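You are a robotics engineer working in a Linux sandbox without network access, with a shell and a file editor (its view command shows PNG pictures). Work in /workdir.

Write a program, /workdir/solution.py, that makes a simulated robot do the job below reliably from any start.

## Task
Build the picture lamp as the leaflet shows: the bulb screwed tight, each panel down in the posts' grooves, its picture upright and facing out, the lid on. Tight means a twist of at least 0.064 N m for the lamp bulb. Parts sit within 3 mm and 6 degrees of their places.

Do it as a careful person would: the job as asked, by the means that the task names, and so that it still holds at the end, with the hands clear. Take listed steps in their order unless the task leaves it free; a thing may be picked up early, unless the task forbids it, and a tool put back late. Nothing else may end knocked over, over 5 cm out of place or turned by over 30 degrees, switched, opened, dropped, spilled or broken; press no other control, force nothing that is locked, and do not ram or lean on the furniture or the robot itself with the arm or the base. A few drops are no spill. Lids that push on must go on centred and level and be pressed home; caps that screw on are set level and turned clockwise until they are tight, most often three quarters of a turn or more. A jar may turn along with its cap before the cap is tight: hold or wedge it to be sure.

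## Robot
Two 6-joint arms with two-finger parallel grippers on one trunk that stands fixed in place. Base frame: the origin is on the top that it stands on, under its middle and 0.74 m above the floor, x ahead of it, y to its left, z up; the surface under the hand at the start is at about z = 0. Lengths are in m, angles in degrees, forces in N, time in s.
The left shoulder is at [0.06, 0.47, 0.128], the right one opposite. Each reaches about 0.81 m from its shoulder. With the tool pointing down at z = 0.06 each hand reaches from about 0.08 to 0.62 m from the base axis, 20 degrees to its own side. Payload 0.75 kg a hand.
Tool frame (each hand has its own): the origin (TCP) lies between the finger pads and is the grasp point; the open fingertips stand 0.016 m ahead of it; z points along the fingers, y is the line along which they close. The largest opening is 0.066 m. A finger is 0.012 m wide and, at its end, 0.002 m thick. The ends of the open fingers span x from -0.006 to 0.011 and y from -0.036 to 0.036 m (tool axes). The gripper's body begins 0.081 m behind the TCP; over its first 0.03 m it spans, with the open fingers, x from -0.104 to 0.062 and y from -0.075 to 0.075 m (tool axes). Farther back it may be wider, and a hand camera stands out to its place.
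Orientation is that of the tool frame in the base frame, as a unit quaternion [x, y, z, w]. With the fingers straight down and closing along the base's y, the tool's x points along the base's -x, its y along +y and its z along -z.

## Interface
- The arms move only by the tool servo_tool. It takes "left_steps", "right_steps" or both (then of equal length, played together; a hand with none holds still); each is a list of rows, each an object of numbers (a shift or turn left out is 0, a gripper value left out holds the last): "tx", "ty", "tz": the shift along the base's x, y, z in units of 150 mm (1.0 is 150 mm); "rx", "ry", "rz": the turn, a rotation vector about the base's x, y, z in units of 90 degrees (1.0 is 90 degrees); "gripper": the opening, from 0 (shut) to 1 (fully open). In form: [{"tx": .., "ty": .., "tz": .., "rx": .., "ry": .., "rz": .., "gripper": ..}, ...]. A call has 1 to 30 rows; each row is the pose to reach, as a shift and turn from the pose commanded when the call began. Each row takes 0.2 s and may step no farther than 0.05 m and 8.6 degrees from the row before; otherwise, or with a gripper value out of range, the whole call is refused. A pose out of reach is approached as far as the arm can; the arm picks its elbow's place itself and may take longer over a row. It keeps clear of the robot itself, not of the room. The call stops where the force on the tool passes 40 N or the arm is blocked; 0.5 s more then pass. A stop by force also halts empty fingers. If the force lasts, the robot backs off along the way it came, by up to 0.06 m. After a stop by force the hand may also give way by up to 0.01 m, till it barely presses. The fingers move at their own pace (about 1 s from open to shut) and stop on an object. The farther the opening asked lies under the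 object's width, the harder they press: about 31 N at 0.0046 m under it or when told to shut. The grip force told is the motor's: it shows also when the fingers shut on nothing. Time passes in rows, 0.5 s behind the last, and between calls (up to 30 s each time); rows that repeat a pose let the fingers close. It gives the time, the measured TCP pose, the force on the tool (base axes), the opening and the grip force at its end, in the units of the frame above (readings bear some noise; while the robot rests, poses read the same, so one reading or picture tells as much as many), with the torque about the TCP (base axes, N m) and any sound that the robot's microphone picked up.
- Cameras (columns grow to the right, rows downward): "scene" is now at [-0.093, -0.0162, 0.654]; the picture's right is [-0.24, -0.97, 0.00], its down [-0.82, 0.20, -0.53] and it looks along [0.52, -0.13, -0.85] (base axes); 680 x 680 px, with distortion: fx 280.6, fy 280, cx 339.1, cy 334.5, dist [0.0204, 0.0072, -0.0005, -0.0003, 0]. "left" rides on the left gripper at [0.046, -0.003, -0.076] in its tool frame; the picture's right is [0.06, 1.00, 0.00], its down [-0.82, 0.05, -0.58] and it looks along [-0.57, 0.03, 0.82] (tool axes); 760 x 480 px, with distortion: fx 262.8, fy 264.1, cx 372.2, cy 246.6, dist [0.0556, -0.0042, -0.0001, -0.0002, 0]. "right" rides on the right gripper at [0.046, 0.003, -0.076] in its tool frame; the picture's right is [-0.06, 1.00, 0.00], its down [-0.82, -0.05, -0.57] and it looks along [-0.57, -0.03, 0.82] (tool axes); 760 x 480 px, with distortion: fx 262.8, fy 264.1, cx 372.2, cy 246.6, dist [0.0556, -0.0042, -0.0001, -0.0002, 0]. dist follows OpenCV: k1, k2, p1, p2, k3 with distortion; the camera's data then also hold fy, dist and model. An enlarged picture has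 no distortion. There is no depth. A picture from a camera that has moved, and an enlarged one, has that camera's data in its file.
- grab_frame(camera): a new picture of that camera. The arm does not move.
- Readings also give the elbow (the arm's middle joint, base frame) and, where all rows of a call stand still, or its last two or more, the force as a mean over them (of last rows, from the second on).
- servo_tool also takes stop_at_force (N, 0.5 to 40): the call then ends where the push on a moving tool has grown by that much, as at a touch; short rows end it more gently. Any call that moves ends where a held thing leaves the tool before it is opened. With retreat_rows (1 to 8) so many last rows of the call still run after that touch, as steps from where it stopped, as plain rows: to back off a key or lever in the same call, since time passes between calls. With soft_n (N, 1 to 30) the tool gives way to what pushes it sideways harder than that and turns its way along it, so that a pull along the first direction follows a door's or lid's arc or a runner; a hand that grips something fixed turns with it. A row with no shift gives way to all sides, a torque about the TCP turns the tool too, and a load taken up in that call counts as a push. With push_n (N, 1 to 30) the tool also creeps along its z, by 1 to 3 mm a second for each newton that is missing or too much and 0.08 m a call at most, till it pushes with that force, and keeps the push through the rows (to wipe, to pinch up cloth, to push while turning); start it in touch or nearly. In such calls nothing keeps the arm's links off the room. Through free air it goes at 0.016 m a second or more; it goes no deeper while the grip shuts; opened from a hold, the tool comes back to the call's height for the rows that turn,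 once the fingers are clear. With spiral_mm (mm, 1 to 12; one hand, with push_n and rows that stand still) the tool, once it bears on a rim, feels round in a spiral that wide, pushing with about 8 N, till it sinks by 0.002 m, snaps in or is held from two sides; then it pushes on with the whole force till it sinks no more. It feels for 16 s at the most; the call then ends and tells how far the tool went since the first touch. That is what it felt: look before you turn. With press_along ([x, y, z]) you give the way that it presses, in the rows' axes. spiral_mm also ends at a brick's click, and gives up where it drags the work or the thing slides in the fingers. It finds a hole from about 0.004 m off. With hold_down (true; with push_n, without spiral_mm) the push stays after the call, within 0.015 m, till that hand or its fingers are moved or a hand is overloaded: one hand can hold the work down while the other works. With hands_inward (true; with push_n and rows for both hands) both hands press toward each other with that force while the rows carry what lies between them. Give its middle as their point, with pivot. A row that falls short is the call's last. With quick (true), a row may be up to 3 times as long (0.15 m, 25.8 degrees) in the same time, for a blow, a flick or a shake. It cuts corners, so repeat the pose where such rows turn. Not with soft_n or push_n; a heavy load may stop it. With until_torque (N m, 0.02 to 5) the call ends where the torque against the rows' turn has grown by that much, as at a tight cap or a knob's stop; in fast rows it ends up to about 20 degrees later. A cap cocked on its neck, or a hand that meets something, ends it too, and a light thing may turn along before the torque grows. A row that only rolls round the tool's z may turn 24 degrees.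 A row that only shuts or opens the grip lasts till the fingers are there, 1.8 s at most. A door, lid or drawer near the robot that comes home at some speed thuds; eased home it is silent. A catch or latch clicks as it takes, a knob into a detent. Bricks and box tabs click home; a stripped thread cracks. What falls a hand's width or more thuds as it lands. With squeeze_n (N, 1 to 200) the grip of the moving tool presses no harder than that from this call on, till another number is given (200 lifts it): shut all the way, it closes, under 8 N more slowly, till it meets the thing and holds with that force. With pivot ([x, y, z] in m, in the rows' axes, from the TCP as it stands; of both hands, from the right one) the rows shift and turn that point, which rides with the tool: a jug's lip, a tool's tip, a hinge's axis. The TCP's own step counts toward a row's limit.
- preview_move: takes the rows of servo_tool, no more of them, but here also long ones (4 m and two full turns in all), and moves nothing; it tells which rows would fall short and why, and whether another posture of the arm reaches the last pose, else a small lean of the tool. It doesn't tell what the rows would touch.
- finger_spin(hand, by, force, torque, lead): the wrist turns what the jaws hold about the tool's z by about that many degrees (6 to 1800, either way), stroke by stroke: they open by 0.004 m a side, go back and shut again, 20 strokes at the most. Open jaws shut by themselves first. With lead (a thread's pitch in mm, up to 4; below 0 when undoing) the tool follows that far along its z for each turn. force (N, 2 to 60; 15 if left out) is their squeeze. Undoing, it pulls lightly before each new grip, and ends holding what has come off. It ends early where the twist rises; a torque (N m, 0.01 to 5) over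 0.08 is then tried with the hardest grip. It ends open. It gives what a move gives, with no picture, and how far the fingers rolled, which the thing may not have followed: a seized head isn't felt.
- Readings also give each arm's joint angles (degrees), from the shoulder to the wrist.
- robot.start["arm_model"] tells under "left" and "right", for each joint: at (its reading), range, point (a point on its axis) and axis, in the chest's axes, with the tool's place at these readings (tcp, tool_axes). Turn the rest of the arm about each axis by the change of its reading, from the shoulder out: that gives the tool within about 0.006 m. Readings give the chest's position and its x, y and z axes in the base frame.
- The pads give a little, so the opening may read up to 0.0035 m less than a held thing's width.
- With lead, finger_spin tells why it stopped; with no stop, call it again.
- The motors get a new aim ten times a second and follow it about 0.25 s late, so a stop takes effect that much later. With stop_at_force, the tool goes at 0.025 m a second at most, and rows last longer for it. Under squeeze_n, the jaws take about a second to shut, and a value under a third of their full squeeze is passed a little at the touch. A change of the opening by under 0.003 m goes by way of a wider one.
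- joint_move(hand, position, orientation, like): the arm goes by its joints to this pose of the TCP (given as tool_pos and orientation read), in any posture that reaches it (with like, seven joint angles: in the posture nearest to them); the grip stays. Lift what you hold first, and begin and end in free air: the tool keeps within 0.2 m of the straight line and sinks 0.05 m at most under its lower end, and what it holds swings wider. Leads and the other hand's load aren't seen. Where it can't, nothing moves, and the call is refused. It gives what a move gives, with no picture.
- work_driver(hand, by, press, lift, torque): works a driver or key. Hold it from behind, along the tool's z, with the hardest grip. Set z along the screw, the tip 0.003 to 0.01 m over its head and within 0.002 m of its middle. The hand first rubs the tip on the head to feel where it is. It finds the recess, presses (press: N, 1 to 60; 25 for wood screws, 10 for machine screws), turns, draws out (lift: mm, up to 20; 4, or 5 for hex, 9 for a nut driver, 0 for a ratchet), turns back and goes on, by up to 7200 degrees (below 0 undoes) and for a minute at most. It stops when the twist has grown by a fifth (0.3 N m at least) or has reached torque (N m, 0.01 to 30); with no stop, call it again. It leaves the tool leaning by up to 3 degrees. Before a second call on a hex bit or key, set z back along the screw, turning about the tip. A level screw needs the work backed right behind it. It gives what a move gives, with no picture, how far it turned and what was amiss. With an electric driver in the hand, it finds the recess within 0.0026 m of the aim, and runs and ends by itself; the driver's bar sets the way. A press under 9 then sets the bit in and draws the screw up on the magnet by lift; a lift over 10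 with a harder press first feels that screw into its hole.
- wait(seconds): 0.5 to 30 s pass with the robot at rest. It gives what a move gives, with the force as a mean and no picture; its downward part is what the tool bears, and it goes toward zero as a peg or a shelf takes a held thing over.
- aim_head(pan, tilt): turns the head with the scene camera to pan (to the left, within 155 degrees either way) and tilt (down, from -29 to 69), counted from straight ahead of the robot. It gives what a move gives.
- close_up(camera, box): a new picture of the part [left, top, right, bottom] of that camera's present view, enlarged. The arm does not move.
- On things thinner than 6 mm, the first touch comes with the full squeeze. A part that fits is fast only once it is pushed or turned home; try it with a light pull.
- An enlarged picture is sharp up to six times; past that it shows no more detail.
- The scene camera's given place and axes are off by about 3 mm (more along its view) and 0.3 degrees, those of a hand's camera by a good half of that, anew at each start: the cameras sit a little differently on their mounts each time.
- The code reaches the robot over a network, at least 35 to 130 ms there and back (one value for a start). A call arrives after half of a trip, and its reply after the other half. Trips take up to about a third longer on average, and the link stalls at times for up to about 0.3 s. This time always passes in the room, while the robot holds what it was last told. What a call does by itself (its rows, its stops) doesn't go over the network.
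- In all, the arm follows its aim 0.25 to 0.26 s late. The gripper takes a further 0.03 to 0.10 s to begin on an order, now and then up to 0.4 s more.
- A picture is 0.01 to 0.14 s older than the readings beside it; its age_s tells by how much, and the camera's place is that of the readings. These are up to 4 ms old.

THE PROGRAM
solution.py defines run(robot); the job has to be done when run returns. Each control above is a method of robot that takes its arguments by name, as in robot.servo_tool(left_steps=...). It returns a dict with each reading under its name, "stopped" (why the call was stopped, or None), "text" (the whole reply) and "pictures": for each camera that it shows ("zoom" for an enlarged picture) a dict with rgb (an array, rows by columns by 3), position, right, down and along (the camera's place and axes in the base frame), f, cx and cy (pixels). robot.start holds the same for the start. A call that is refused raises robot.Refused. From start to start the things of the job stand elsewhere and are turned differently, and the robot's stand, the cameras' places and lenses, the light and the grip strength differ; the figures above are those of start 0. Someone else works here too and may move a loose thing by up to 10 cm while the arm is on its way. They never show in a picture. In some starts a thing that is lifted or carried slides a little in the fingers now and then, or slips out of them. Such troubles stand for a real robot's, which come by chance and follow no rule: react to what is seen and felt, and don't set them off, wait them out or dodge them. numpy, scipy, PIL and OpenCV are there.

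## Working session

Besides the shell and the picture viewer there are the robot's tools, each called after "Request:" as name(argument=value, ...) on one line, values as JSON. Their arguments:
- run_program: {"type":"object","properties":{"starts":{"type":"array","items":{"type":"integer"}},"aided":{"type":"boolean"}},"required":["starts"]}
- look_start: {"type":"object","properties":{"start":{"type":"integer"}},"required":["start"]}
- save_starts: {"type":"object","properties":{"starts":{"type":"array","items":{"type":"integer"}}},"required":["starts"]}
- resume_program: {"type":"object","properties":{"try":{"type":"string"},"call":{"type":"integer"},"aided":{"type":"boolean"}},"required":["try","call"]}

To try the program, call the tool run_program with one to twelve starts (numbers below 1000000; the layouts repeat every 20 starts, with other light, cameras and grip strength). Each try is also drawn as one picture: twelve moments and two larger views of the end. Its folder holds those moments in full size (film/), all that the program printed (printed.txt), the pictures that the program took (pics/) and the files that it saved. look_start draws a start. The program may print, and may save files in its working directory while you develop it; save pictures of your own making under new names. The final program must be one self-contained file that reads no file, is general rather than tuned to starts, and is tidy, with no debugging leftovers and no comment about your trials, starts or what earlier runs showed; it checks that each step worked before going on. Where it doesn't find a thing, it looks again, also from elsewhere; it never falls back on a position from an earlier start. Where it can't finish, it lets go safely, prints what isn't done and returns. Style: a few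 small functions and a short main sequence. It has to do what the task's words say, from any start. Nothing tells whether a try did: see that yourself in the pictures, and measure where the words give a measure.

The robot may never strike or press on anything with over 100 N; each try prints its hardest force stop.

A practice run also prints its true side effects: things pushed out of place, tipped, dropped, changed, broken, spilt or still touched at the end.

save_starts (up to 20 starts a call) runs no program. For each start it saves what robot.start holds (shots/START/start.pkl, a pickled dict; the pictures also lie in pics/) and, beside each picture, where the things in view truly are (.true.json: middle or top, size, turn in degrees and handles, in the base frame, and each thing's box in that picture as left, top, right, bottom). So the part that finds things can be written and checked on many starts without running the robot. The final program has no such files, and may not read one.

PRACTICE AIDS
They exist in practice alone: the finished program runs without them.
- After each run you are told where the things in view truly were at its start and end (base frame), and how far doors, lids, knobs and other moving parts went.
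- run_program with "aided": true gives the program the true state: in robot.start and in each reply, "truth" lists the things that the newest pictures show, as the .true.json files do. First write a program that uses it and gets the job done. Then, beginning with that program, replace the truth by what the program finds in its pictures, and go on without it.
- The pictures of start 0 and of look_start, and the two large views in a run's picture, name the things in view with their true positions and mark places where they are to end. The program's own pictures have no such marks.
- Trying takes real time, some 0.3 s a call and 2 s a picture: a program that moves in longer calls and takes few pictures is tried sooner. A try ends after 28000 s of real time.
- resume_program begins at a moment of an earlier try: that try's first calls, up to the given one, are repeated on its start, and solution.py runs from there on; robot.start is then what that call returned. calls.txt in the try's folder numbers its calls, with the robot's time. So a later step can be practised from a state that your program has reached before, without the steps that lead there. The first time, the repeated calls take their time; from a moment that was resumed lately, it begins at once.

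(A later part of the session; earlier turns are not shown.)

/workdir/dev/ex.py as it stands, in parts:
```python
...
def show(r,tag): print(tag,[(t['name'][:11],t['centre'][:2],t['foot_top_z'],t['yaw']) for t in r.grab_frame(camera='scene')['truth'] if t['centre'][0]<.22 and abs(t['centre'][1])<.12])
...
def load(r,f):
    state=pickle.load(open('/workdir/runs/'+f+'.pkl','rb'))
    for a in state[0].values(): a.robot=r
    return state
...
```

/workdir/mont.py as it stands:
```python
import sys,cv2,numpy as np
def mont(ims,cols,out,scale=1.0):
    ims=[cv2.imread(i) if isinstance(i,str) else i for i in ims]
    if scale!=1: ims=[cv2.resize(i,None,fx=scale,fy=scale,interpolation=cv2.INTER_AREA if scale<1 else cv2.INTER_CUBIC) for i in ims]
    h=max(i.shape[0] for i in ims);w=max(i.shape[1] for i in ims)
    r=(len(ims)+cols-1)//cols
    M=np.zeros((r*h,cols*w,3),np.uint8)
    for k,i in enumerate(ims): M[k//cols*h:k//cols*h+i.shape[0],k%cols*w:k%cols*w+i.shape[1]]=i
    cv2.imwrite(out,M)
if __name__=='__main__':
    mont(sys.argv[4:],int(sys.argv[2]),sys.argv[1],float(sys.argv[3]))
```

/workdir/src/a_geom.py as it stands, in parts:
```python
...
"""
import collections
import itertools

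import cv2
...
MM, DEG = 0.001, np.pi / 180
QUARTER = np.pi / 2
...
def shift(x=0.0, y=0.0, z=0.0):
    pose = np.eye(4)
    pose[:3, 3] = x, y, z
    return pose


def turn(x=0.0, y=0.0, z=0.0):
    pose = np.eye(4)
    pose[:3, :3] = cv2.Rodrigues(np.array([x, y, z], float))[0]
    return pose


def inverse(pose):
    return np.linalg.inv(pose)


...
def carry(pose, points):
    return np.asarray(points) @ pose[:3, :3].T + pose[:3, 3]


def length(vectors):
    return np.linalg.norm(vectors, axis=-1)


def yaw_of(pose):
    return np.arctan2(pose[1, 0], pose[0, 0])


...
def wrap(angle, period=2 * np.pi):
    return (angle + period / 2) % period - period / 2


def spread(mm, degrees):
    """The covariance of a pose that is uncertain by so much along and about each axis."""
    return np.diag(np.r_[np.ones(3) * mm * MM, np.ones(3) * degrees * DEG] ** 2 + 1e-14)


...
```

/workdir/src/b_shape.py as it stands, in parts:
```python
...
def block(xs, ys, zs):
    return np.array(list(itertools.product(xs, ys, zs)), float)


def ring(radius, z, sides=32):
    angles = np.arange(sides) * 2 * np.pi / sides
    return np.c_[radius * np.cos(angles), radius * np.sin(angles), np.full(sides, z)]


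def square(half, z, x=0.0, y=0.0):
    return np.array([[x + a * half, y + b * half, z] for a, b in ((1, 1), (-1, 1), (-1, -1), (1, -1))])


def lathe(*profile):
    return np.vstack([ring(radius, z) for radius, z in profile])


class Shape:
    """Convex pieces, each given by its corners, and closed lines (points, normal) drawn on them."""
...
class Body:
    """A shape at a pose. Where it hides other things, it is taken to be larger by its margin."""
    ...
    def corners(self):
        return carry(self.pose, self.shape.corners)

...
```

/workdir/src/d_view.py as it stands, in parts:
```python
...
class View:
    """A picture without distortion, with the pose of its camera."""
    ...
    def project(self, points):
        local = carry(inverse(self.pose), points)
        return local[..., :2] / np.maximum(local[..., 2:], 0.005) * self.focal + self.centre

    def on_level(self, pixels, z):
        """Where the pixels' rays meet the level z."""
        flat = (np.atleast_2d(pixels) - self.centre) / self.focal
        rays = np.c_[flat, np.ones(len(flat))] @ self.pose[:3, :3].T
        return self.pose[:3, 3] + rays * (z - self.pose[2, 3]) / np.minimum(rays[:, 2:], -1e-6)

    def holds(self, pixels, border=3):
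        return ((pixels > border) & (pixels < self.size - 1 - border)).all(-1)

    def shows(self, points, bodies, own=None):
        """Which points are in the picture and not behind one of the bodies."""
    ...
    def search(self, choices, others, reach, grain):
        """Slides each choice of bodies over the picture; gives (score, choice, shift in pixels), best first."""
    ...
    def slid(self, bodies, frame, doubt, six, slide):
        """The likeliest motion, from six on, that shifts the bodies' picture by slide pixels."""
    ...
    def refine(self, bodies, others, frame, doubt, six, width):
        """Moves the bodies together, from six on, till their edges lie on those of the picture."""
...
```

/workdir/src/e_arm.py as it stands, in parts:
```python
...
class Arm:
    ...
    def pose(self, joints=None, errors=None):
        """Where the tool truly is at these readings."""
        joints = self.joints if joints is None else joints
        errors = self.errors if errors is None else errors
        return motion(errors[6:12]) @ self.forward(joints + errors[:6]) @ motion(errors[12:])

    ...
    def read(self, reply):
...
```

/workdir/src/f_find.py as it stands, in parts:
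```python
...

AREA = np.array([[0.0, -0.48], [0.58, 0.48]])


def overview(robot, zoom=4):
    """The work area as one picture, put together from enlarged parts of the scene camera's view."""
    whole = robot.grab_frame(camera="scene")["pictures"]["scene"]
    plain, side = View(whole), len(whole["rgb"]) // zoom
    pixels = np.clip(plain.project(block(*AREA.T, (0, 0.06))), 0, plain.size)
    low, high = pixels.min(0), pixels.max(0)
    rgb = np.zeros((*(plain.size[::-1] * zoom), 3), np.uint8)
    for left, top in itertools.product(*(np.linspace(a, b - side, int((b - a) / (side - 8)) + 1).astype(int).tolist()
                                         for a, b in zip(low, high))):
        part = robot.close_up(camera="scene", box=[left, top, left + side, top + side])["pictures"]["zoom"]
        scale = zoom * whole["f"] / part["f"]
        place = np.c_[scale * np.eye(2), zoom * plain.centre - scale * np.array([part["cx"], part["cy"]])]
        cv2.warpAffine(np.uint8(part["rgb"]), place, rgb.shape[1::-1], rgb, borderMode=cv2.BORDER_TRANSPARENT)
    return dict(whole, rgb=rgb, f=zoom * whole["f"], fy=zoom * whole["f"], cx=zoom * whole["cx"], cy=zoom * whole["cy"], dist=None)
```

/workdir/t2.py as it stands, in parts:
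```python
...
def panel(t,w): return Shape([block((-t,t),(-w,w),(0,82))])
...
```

View /workdir/v/a.png

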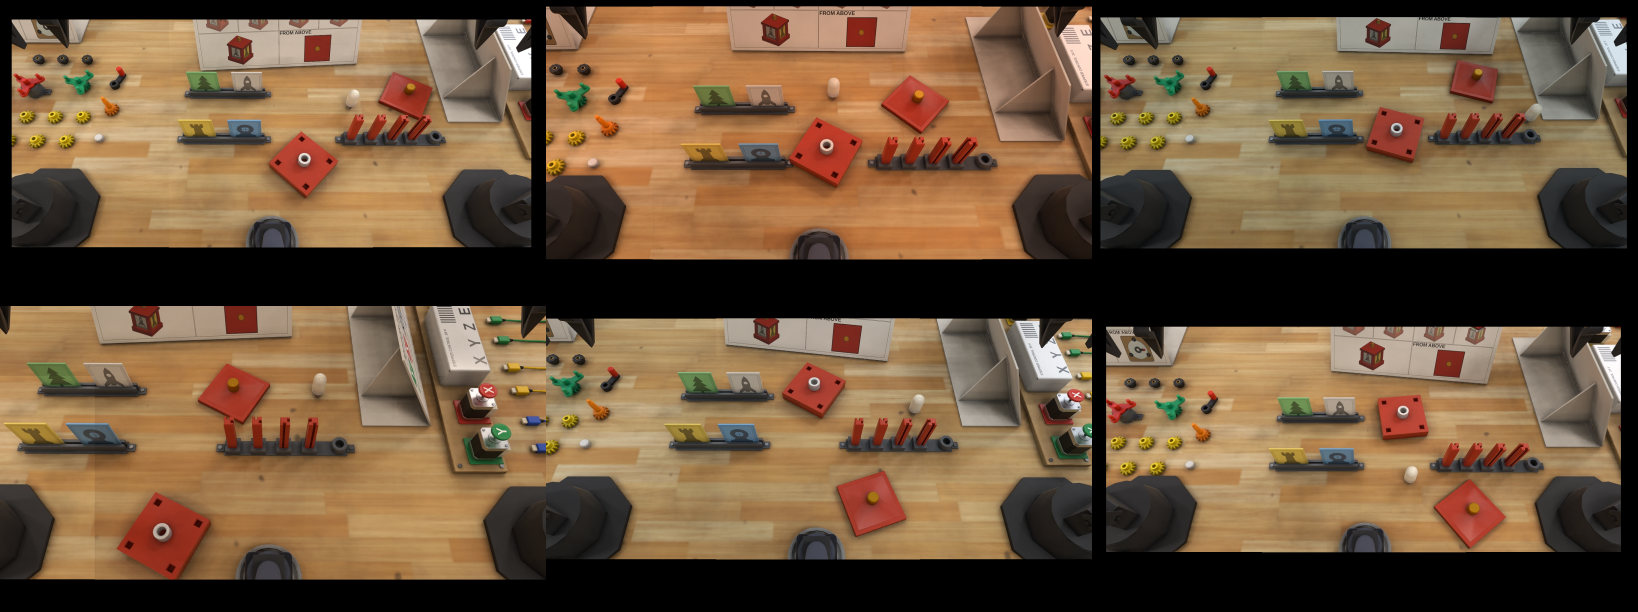

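View /workdir/v/b.png

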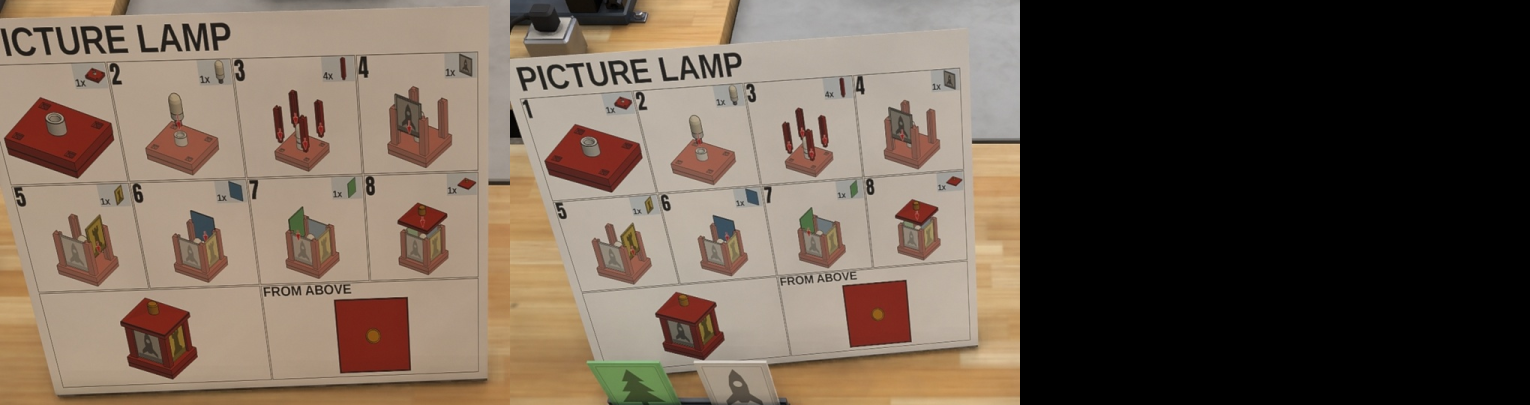

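```bash
cd /workdir && cat > t.py <<'E'
import sys; sys.path.insert(0,'dev')
from ld import *
R={}
for d in sorted(glob.glob('runs/017*')):
    p,T=pickle.load(open(d+'/over.pkl','rb')); p['rgb']=cv2.imread(d+'/over.png')[:,:,::-1]; v=View(p)
    def col(P):
        u=np.rint(v.project(P)).astype(int); return np.log(v.rgb[u[:,1],u[:,0]]+10.)
    G=block(np.arange(.05,.45,.01),np.arange(-.3,.3,.01),(0,)); W=col(G); m=np.median(W,0)
    f=lambda c:np.c_[(c-m)[:,0]-(c-m)[:,1],(c-m)[:,2]-(c-m)[:,1],(c-m).mean(1)]
    R.setdefault('wood',[]).append(f(W)); print(np.exp(m))
    for t in T:
        n=t['name']; c=np.r_[t['centre'][:2],0]
        for k,P in {'lamp base':[('base',ring(30,25)),('socket',ring(11,44))],'lamp lid':[('lid',ring(40,14)),('knob',ring(4,42))],'lamp bulb':[('bulb',ring(3,45))],'corner post':[('post',block((0,),(0,),range(30,90,3)))]}.get(n,[(n[:5],block((0,),range(-27,28,3),range(40,72,3)))] if 'panel' in n else []):
            R.setdefault(k,[]).append(f(col(c+P*MM)))
for k,L in R.items():
    M=np.array([np.median(x,0) for x in L]); A=np.vstack(L); print(k.ljust(7),'med range',M.min(0),M.max(0),' px 10/90',np.percentile(A,10,0),np.percentile(A,90,0))
E
OMP_NUM_THREADS=1 python3 t.py
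```

```text
[190. 147.  97.]
[190. 125.  76.]
[159. 132.  90.]
[174. 129.  81.]
[173. 134.  90.]
[185. 139.  91.]
[165. 131.  86.]
[185. 145.  96.]
wood    med range [-0.05  0.04 -0.01] [-0.01  0.05  0.  ]  px 10/90 [-0.16 -0.05 -0.53] [0.5  0.29 0.16]
base    med range [ 0.48  0.11 -0.57] [ 0.75  0.28 -0.21]  px 10/90 [ 0.5   0.11 -0.58] [ 0.75  0.27 -0.23]
socket  med range [-0.24  0.36 -0.14] [-0.12  0.4   0.55]  px 10/90 [-0.24  0.32 -0.3 ] [-0.02  0.4   0.56]
post    med range [ 0.61 -0.2  -1.8 ] [ 1.01  0.16 -0.67]  px 10/90 [ 0.69 -0.16 -1.54] [ 0.86  0.06 -0.78]
white   med range [-0.2   0.28  0.08] [-0.13  0.31  0.24]  px 10/90 [-0.2   0.27 -0.42] [-0.13  0.31  0.22]
yello   med range [-0.09 -0.41 -0.2 ] [-0.04 -0.35 -0.06]  px 10/90 [-0.09 -0.42 -0.59] [-0.04 -0.24 -0.04]
blue    med range [-0.47  0.52 -0.21] [-0.42  0.55 -0.12]  px 10/90 [-0.49  0.48 -0.63] [-0.3   0.55 -0.08]
green   med range [-0.53 -0.1  -0.25] [-0.48 -0.05 -0.1 ]  px 10/90 [-0.53 -0.1  -0.68] [-0.39 -0.04 -0.1 ]
lid     med range [ 0.58  0.15 -0.48] [ 0.69  0.25 -0.28]  px 10/90 [ 0.45  0.12 -0.55] [ 0.74  0.29 -0.18]
knob    med range [ 0.04 -0.96 -0.43] [ 0.12 -0.55 -0.03]  px 10/90 [ 0.04 -0.99 -0.44] [ 0.1  -0.57 -0.03]
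bulb    med range [-0.21  0.24  0.12] [-0.13  0.3   0.42]  px 10/90 [-0.2   0.24  0.15] [-0.13  0.3   0.38]
```

```bash
cd /workdir && cat > src/c_kit.py <<'E'
# ---------------------------------------------------------------- the kit (given in mm and degrees)

class Kind(Shape):
    """A kind of part, with its origin under its middle.

    foot: how high it stands at first; looks: the turns at which it looks different; skin, air: points that
    show its colour and points that do not; badge: a second colour and points that show it; grip, width, grips:
    the height at which it is held, its width there and the turns of the hand; depth: how far it sinks into its place.
    """

    def __init__(self, pieces, *, skin, air, grip, width, depth, looks, grips=range(0, 360, 30), foot=0, badge=None,
                 lines=()):
        super().__init__(pieces, lines)
        self.skin, self.air, self.badge = skin, air, badge
        self.foot, self.grip, self.width, self.depth = foot * MM, grip * MM, width * MM, depth * MM
        self.looks, self.grips = np.radians(looks), np.radians(grips)


def chamfered(xs, ys, top_xs, top_ys):
    return np.vstack([block(xs, ys, (12, 94.2)), block(top_xs, top_ys, (96,))])


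UP = (0, 0, 1)
BASE = Kind([block((-54, 54), (-54, 54), (0, 25.5)), lathe((13, 25.6), (13, 44))],
            lines=[(square(6.33, 25.5, x, y), UP) for x, y, _ in square(40, 0)] + [(ring(8.83, 44), UP)],
            skin=lathe((28, 25), (46, 25)), air=ring(88, 10), badge=("white", ring(11, 44)),
            grip=45, width=26, depth=0, looks=range(0, 90, 3))
BULB = Kind([lathe((3.5, 0), (6.6, 3.3), (6.6, 17.8)),
             lathe((10.3, 18), (12.3, 20), (12.3, 52.4), (10.75, 58.5), (6.95, 63), (2.5, 65))],
            skin=lathe((7, 30), (7, 52)), air=ring(27, 40), grip=47, width=24.5, depth=8, looks=[0])
POST = Kind([chamfered((-3, 8), (-3, 8), (-3, 6.9), (-3, 6.9)), chamfered((-8, -0.4), (-8, -0.4), (-8, -1.5), (-8, -1.5)),
             chamfered((-8, -3), (3.4, 8), (-8, -3), (4.5, 6.9)), chamfered((3.4, 8), (-8, -3), (4.5, 6.9), (-8, -3))],
            skin=block((-4, 4), (-4, 4), range(18, 97, 6)), air=lathe((19, 12), (19, 96)), foot=5,
            grip=86, width=16, depth=12, looks=range(0, 360, 10), grips=range(0, 360, 90))
PANEL = Kind([block((-1.55, 1.55), np.linspace(-35.3, 35.3, 7), (0, 82))],  # its picture faces +x
             skin=block((0,), range(-30, 31, 10), (40, 58, 76)), air=block((0,), (-45, 45), range(40, 77, 9)), foot=3,
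             grip=74, width=3, depth=84, looks=range(0, 180, 6), grips=(90, 270))
LID = Kind([block((-53, 53), (-53, 53), (0, 10.3)), lathe((10.8, 21.7), (10.8, 39.8), (8.6, 42))],
           skin=lathe((28, 16), (46, 12)), air=ring(85, 5), badge=("yellow", ring(6, 38)),
           grip=42, width=21.5, depth=6, looks=range(0, 90, 3))

PANELS = ("white", "yellow", "blue", "green")  # in the leaflet's order, anticlockwise from above
POSTS = tuple(f"post {number}" for number in (1, 2, 3, 4))
PARTS = {"base": (BASE, "red"), "bulb": (BULB, "white"), **{name: (POST, "red") for name in POSTS},
         **{f"{colour} panel": (PANEL, colour) for colour in PANELS}, "lid": (LID, "red")}
SEATS = {BULB: shift(z=0.036), POST: shift(0.04, 0.04, 0.0137), PANEL: shift(0.0415, 0, 0.0257), LID: shift(z=0.1037)}
TIGHT_BULB = shift(z=0.027)

RACK = Shape([block((-9, 9), (-60, 60), (0, 22))])
TRUNK = Body("trunk", Shape([lathe((58, 0), (58, 30)), lathe(*((22, z) for z in range(30, 400, 30)))]), np.eye(4))
PALM = Shape([np.vstack([block((-30, 30), (-75, 75), (-81, -150)), block((-104, 62), (-25, 25), (-81, -150))]),
              block((25, 70), (-25, 25), (-60, -110))])
FINGER = Shape([np.vstack([block((-0.9, 8.3), (0, 0.6), (17,)), block((-13.5, 32.3), (0,), (-58,)),
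                           block((-10, 24.8), (25,), (-58,))])],
               [(np.array([[4.6, 0, -6.6], [1.2, 0, -24], [4.6, 0, -6.6], [9.3, 0, -24]]), (0, -1, 0))])


E
python3 - <<'E'
p='/workdir/src/f_find.py'; s=open(p).read()
s=s.replace('''AREA = np.array([[0.0, -0.48], [0.58, 0.48]])
''','''AREA, CELL = np.array([[0.0, -0.48], [0.58, 0.48]]), 4 * MM
GRID = np.stack(np.meshgrid(*(np.arange(*ends, CELL) for ends in AREA.T), 0.0, indexing="ij"), -1)[:, :, 0]
# Logarithms of red and blue over green, and a quarter of that of the brightness, less those of the table.
COLOURS = {"table": (0, 0, -0.03), "red": (0.55, 0.1, -0.15), "white": (-0.16, 0.28, 0.03), "grey": (-0.22, 0.33, -0.25),
           "yellow": (-0.04, -0.42, -0.06), "blue": (-0.45, 0.52, -0.07), "green": (-0.48, -0.12, -0.07)}
''')
s=s.replace('''    return dict(whole, rgb=rgb, f=zoom * whole["f"], fy=zoom * whole["f"], cx=zoom * whole["cx"], cy=zoom * whole["cy"], dist=None)
''','''    focal, (cx, cy) = zoom * whole["f"], zoom * plain.centre
    return View(dict(whole, rgb=rgb, f=focal, fy=focal, cx=cx, cy=cy, dist=None))


class Survey:
    """Searches a view of the table: places by their colours first, then poses by their edges."""

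    def __init__(self, view):
        self.view = view
        red, green, blue = np.log(cv2.blur(view.rgb, (3, 3)).astype(np.float32) + 10).transpose(2, 0, 1)
        tints = np.dstack([red - green, blue - green, (red + green + blue) / 12])
        table = self.sample(tints, GRID)
        tints -= np.median(table[table[..., 0] - table[..., 1] > 0.3], axis=0)
        self.colours = np.argmin([length(tints - np.float32(tint)) for tint in COLOURS.values()], axis=0)

    def sample(self, picture, points):
        pixels = np.clip(np.rint(self.view.project(points)), 0, self.view.size - 1).astype(int)
        return picture[pixels[..., 1], pixels[..., 0]]

    def has(self, colour, points):
        return self.sample(self.colours, points) == list(COLOURS).index(colour)

    def likeness(self, name, places, attitude):
        """How well the colours suit the part, standing so at these places."""
        kind, colour = PARTS[name]

        def share(wanted, points):
            return self.has(wanted, places[..., None, :] + carry(attitude, points * MM)).mean(-1)

        return share(colour, kind.skin) * (1 - share(colour, kind.air)) * (share(*kind.badge) if kind.badge else 1)

    def places(self, name, count):
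        """The likeliest places of the part."""
        kind, colour = PARTS[name]
        places = GRID + [0, 0, kind.foot]
        places = places[self.has(colour, places[..., None, :] + kind.skin[::5] * MM).mean(-1) > 0.15]
        yaws = kind.looks[::3] if kind is PANEL else [0]
        score = np.max([self.likeness(name, places, turn(z=yaw)) for yaw in yaws], axis=0)
        for _ in range(count):
            if score.max(initial=0) > 0.2:
                yield places[score.argmax()]
                score[length(places - places[score.argmax()]) < 0.025] = 0

    def match(self, choices, others, reach):
        """The best of these choices of bodies, moved onto the picture's edges, and the share of edges found."""
        view = self.view.crop(np.vstack([body.corners() for bodies in choices for body in bodies]), reach)
        ranking, scale = view.search(choices, others, reach, 1.2 * MM)
        doubt, results = spread([20, 20, 2], [1, 1, 4]), []
        for _, index, slide in ranking[:6]:
            bodies, frame = choices[index], choices[index][0].pose
            fit = view.refine(bodies, others, frame, doubt, view.slid(bodies, frame, doubt, np.zeros(6), slide), 2 * scale)
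            results.append((bodies[0].at(fit.move @ frame), fit.found))
        return max(results, key=lambda result: result[1])

    def find(self, name, count=1, avoid=()):
        """Up to count parts of this name, apart from the bodies to avoid."""
        kind, results = PARTS[name][0], []
        for place in self.places(name, count + 5):
            body, found = self.match([[Body(name, kind, shift(*place) @ turn(z=yaw))] for yaw in kind.looks], [], 0.01)
            results.append((found * self.likeness(name, np.zeros(3), body.pose), body))
        chosen = []
        for score, body in sorted(results, key=lambda result: -result[0]):
            body.score = score
            if score > 0.15 and all(length(body.middle() - other.middle()) > 0.025 for other in [*chosen, *avoid]):
                chosen.append(self.facing(body) if kind is PANEL else body)
        return chosen[:count]

    def facing(self, panel):
        """The panel, turned so that its x points the way its picture faces: that side is darker in the middle."""
        middle, rim = (np.median(self.sample(self.view.rgb, carry(panel.pose, block((0,), ys, range(40, 61, 2)) * MM)).sum(1))
                       for ys in (range(-8, 9), (-27, -26, 26, 27)))
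        front_seen = carry(inverse(panel.pose), self.view.pose[:3, 3])[0] > 0
        return panel if front_seen == (middle < 0.85 * rim) else panel.at(panel.pose @ turn(z=np.pi))

    def free_room(self, leaving):
        """For each cell of the table, the distance to the nearest thing other than the bodies that will leave."""
        free = self.has("table", GRID)
        leaving = [Body(body.name, body.shape, body.pose, 3 * MM) for body in leaving]
        free |= ~self.view.shows(GRID.reshape(-1, 3), leaving).reshape(free.shape)
        return CELL * cv2.distanceTransform(cv2.medianBlur(np.uint8(free), 3), cv2.DIST_L2, 5)


''')
open(p,'w').write(s)
p='/workdir/src/d_view.py'; s=open(p).read()
a=s.index('    def on_level'); b=s.index('    def holds')
s=s[:a]+'''    def crop(self, points, border):
        """The part of the view that shows the points and a border, in m, around them."""
        pixels, part = self.project(points), copy.copy(self)
        border = 10 + border * self.focal[0] / length(points[0] - self.pose[:3, 3])
        low = np.clip(pixels.min(0) - border, 0, self.size - 40).astype(int)
        high = np.clip(pixels.max(0) + border, low + 40, self.size).astype(int)
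        part.rgb, part.tones = (picture[low[1]:high[1], low[0]:high[0]] for picture in (self.rgb, self.tones))
        part.centre, part.size = self.centre - low, high - low
        return part

'''+s[b:]
open(p,'w').write(s)
p='/workdir/src/a_geom.py'; s=open(p).read()
s=s.replace('import collections\n','import collections\nimport copy\n')
open(p,'w').write(s)
E
cat > t.py <<'E'
import sys,time; sys.path.insert(0,'dev')
from ld import *
ims=[]
for d in sorted(glob.glob('runs/017*')):
    p,T=pickle.load(open(d+'/over.pkl','rb')); p['rgb']=cv2.imread(d+'/over.png')[:,:,::-1]; t0=time.time(); S=Survey(View(p).crop(block(*AREA.T,(0,.06)),0)); out=[]
    for n in PARTS:
        if n in POSTS[1:]: continue
        key={'base':'lamp base','bulb':'lamp bulb','lid':'lamp lid'}.get(n,n.split()[0]); tr=[t for t in T if key in t['name']]
        L=S.find(n,len(tr)+1); s=key[-5:]
        for b in L:
            t=min(tr,key=lambda t:length(t['centre']-b.middle())); e=length((t['centre']-b.middle())[:2])*1e3
            y=wrap(yaw_of(b.pose)-(t['yaw']-90*('panel' in n))*DEG,QUARTER if n in('base','lid') else 2*np.pi)/DEG*(n!='bulb')
            s+=' %.2f(%d,%d)'%(b.score,e,round(y)) if e<15 else ' X%.2f'%b.score
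        out.append(s)
        if n=='base': ims.append(cv2.cvtColor(np.uint8(np.clip(S.free_room(L[:1])*4000,0,255))[::-1,::-1],8))
    print(d[-3:],'%.0fs'%(time.time()-t0),' | '.join(out))
mont(ims,4,'v/a.png',1.5)
E
OMP_NUM_THREADS=1 python3 t.py
```

```text
Traceback (most recent call last):
  File "/workdir/t.py", line 13, in <module>
    s+=' %.2f(%d,%d)'%(b.score,e,round(y)) if e<15 else ' X%.2f'%b.score
                       ^^^^^^^
AttributeError: 'Body' object has no attribute 'score'
```

```bash
cd /workdir && sed -i 's/chosen.append(self.facing(body) if kind is PANEL else body)/chosen.append(self.facing(body) if kind is PANEL else body); chosen[-1].score = score/; /^            body.score = score/d' src/f_find.py && OMP_NUM_THREADS=1 python3 t.py
```

```text
100 7s  base 0.75(3,0) |  bulb 0.60(2,0) X0.27 | post 0.70(3,-1) 0.65(3,-2) 0.53(3,0) 0.50(3,1) X0.32 | white 0.68(8,0) X0.34 | ellow 0.72(4,0) X0.23 | blue 0.72(5,0) | green 0.82(8,0) X0.21 | p lid 0.75(2,0)
103 8s  base 0.75(2,1) |  bulb 0.64(1,0) X0.36 | post 0.72(3,-1) 0.72(4,2) 0.67(5,1) 0.64(3,2) X0.45 | white 0.77(1,0) X0.36 | ellow 0.79(2,1) X0.23 | blue 0.62(1,0) X0.15 | green 0.76(3,1) X0.16 | p lid 0.80(3,1)
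105 7s  base 0.77(3,1) |  bulb 0.42(5,0) X0.36 | post 0.70(4,-2) 0.69(5,2) 0.66(5,2) 0.64(4,-2) X0.21 | white 0.80(5,0) X0.31 | ellow 0.86(3,1) X0.18 | blue 0.80(3,0) X0.24 | green 0.82(5,1) X0.17 | p lid 0.83(5,1)
106 8s  base 0.75(5,0) |  bulb 0.73(5,0) X0.27 | post 0.74(4,-2) 0.73(4,-1) 0.67(4,1) 0.47(4,-1) X0.44 | white 0.79(6,1) X0.43 | ellow 0.85(6,0) | blue 0.75(5,0) X0.16 | green 0.71(6,0) | p lid 0.80(4,0)
108 7s  base 0.75(7,0) |  bulb 0.50(5,0) X0.20 | post 0.73(4,0) 0.72(4,-1) 0.70(4,0) 0.69(4,0) X0.44 | white 0.78(12,0) X0.41 | ellow 0.71(11,0) X0.19 | blue 0.65(9,0) | green 0.74(14,1) X0.15 | p lid 0.87(1,0)
112 7s  base 0.69(3,0) |  bulb 0.81(2,0) X0.35 | post 0.66(2,2) 0.66(2,1) 0.65(2,-2) 0.62(2,1) X0.22 | white 0.82(4,0) X0.32 | ellow 0.82(3,0) X0.16 | blue 0.78(2,0) | green 0.82(3,0) X0.20 | p lid 0.92(2,0)
116 8s  base 0.78(3,1) |  bulb 0.45(9,0) X0.25 | post 0.76(6,0) 0.72(6,0) 0.71(6,-2) 0.70(6,-1) X0.45 | white 0.74(12,1) X0.43 | ellow 0.85(9,1) X0.17 | blue 0.59(6,1) X0.18 | green 0.76(13,1) | p lid 0.83(7,0)
118 8s  base 0.57(2,0) |  bulb 0.74(1,0) X0.35 | post 0.72(1,-1) 0.71(1,-3) 0.68(1,-2) 0.62(1,-1) X0.46 | white 0.60(2,1) X0.44 | ellow 0.81(2,0) X0.16 | blue 0.71(2,0) | green 0.66(2,0) X0.21 | p lid 0.89(2,0)
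```

```bash
cd /workdir && python3 - <<'E'
p='/workdir/src/f_find.py'; s=open(p).read()
a=s.index('    def find(self'); b=s.index('    def facing')
s=s[:a]+'''    def claim(self, body):
        """Marks the body's pixels as explained."""
        for piece in body.shape.pieces:
            hull = cv2.convexHull(np.int32(self.view.project(carry(body.pose, piece))))
            cv2.fillConvexPoly(self.colours, hull, len(COLOURS))
            cv2.polylines(self.colours, [hull], True, len(COLOURS), 5)

    def find(self, name):
        """The part, among what is not yet explained; None if it does not show."""
        kind, best, top = PARTS[name][0], None, 0.3
        for place in self.places(name, 2 if kind is POST else 5):
            body, found = self.match([[Body(name, kind, shift(*place) @ turn(z=yaw))] for yaw in kind.looks], [], 0.01)
            score = found * self.likeness(name, np.zeros(3), body.pose)
            if score > top:
                best, top = self.facing(body) if kind is PANEL else body, score
        if best:
            self.claim(best)
            best.score = top  #DEV
        return best

'''+s[b:]
a=s.index('    def free_room')
s=s[:a]+'''    def free_room(self, leaving):
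        """For each cell of the table, the distance to the nearest thing other than the bodies that will leave."""
        leaving = [Body(body.name, body.shape, body.pose, 3 * MM) for body in leaving]
        free = self.has("table", GRID) | ~self.view.shows(GRID.reshape(-1, 3), leaving).reshape(GRID.shape[:2])
        return CELL * cv2.distanceTransform(cv2.medianBlur(np.uint8(free), 3), cv2.DIST_L2, 5)


'''
s=s.replace("self.colours = np.argmin([length(tints - np.float32(tint)) for tint in COLOURS.values()], axis=0)","self.colours = np.uint8(np.argmin([length(tints - np.float32(tint)) for tint in COLOURS.values()], axis=0))")
s=s.replace("    return View(dict(whole, rgb=rgb, f=focal, fy=focal, cx=cx, cy=cy, dist=None))","    return View(dict(whole, rgb=rgb, f=focal, fy=focal, cx=cx, cy=cy, dist=None))")
s=s.replace('''    low, high = pixels.min(0), pixels.max(0)
    rgb = np.zeros((*(plain.size[::-1] * zoom), 3), np.uint8)
''','''    low, high = pixels.min(0), pixels.max(0)
    focal, centre = zoom * whole["f"], zoom * (plain.centre - low)
    rgb = np.zeros((*np.int32(zoom * (high - low))[::-1], 3), np.uint8)
''').replace('''        scale = zoom * whole["f"] / part["f"]
        place = np.c_[scale * np.eye(2), zoom * plain.centre - scale''','''        scale = focal / part["f"]
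        place = np.c_[scale * np.eye(2), centre - scale''').replace('''    focal, (cx, cy) = zoom * whole["f"], zoom * plain.centre
''','').replace("cx=cx, cy=cy,","cx=centre[0], cy=centre[1],")
open(p,'w').write(s)
E
cat > t.py <<'E'
import sys,time; sys.path.insert(0,'dev')
from ld import *
ims=[]
for d in sorted(glob.glob('runs/017*')):
    p,T=pickle.load(open(d+'/over.pkl','rb')); p['rgb']=cv2.imread(d+'/over.png')[:,:,::-1]; t0=time.time(); S=Survey(View(p).crop(block(*AREA.T,(0,.06)),0)); out=[]
    for n in ['base','lid']+[c+' panel' for c in PANELS]+list(POSTS)+['bulb','post 1','bulb','white panel']:
        key={'base':'lamp base','bulb':'lamp bulb','lid':'lamp lid'}.get(n,n.split()[0]); tr=[t for t in T if key in t['name']]
        b=S.find(n); s=n[:2]
        if b:
            t=min(tr,key=lambda t:length(t['centre']-b.middle())); e=length((t['centre']-b.middle())[:2])*1e3
            y=wrap(yaw_of(b.pose)-(t['yaw']-90*('panel' in n))*DEG,QUARTER if n in('base','lid') else 2*np.pi)/DEG*(n!='bulb')
            s+=' %.2f(%d,%d)'%(b.score,e,round(y)) if e<15 else ' X%.2f'%b.score
        out.append(s)
        if n=='base': ims.append(cv2.cvtColor(np.uint8(np.clip(S.free_room([b])*6000,0,255))[::-1,::-1],8))
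    print(d[-3:],'%.0fs'%(time.time()-t0),' '.join(out))
mont(ims,4,'v/a.png',1.5)
E
OMP_NUM_THREADS=1 python3 t.py
```

```text
100 7s ba 0.75(3,0) li 0.75(2,0) wh 0.68(8,0) ye 0.72(4,0) bl 0.72(5,0) gr 0.82(8,0) po 0.65(3,1) po 0.70(3,-1) po 0.65(3,0) po 0.65(3,-2) bu 0.60(2,0) po bu wh X0.34
103 7s ba 0.75(2,1) li 0.80(3,1) wh 0.77(1,0) ye 0.79(2,1) bl 0.62(1,0) gr 0.76(3,1) po 0.72(3,-1) po 0.68(3,2) po 0.72(4,2) po 0.67(5,1) bu 0.64(1,0) po X0.45 bu wh X0.36
105 7s ba 0.77(3,1) li 0.83(5,1) wh 0.80(5,0) ye 0.86(3,1) bl 0.80(3,0) gr 0.82(5,1) po 0.68(5,2) po 0.66(5,2) po 0.70(4,-2) po 0.64(4,-2) bu 0.44(5,0) po bu wh X0.31
106 7s ba 0.75(5,0) li 0.80(4,0) wh 0.79(6,1) ye 0.85(6,0) bl 0.75(5,0) gr 0.71(6,0) po 0.75(4,1) po 0.74(4,-2) po 0.73(4,-1) po 0.63(4,-1) bu 0.73(5,0) po X0.44 bu wh X0.43
108 7s ba 0.75(7,0) li 0.87(1,0) wh 0.76(12,0) ye 0.71(11,0) bl 0.65(9,0) gr 0.74(14,1) po 0.73(4,0) po 0.72(4,-1) po 0.70(4,0) po 0.69(4,0) bu 0.50(5,0) po X0.44 bu wh X0.41
112 7s ba 0.69(3,0) li 0.92(2,0) wh 0.82(4,0) ye 0.82(3,0) bl 0.78(2,0) gr 0.82(3,0) po 0.66(2,2) po 0.66(2,1) po 0.65(2,-2) po 0.62(2,1) bu 0.81(2,0) po bu wh X0.32
116 7s ba 0.78(3,1) li 0.83(7,0) wh 0.74(12,1) ye 0.85(9,1) bl 0.59(6,1) gr 0.76(13,1) po 0.76(6,0) po 0.72(6,0) po 0.71(6,-2) po 0.70(6,-1) bu 0.45(9,0) po X0.44 bu wh X0.43
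118 7s ba 0.57(2,0) li 0.89(2,0) wh 0.60(2,1) ye 0.81(2,0) bl 0.71(2,0) gr 0.66(2,0) po 0.72(1,-1) po 0.71(1,-3) po 0.68(1,-2) po 0.67(1,-1) bu 0.74(1,0) po X0.46 bu wh X0.44
```

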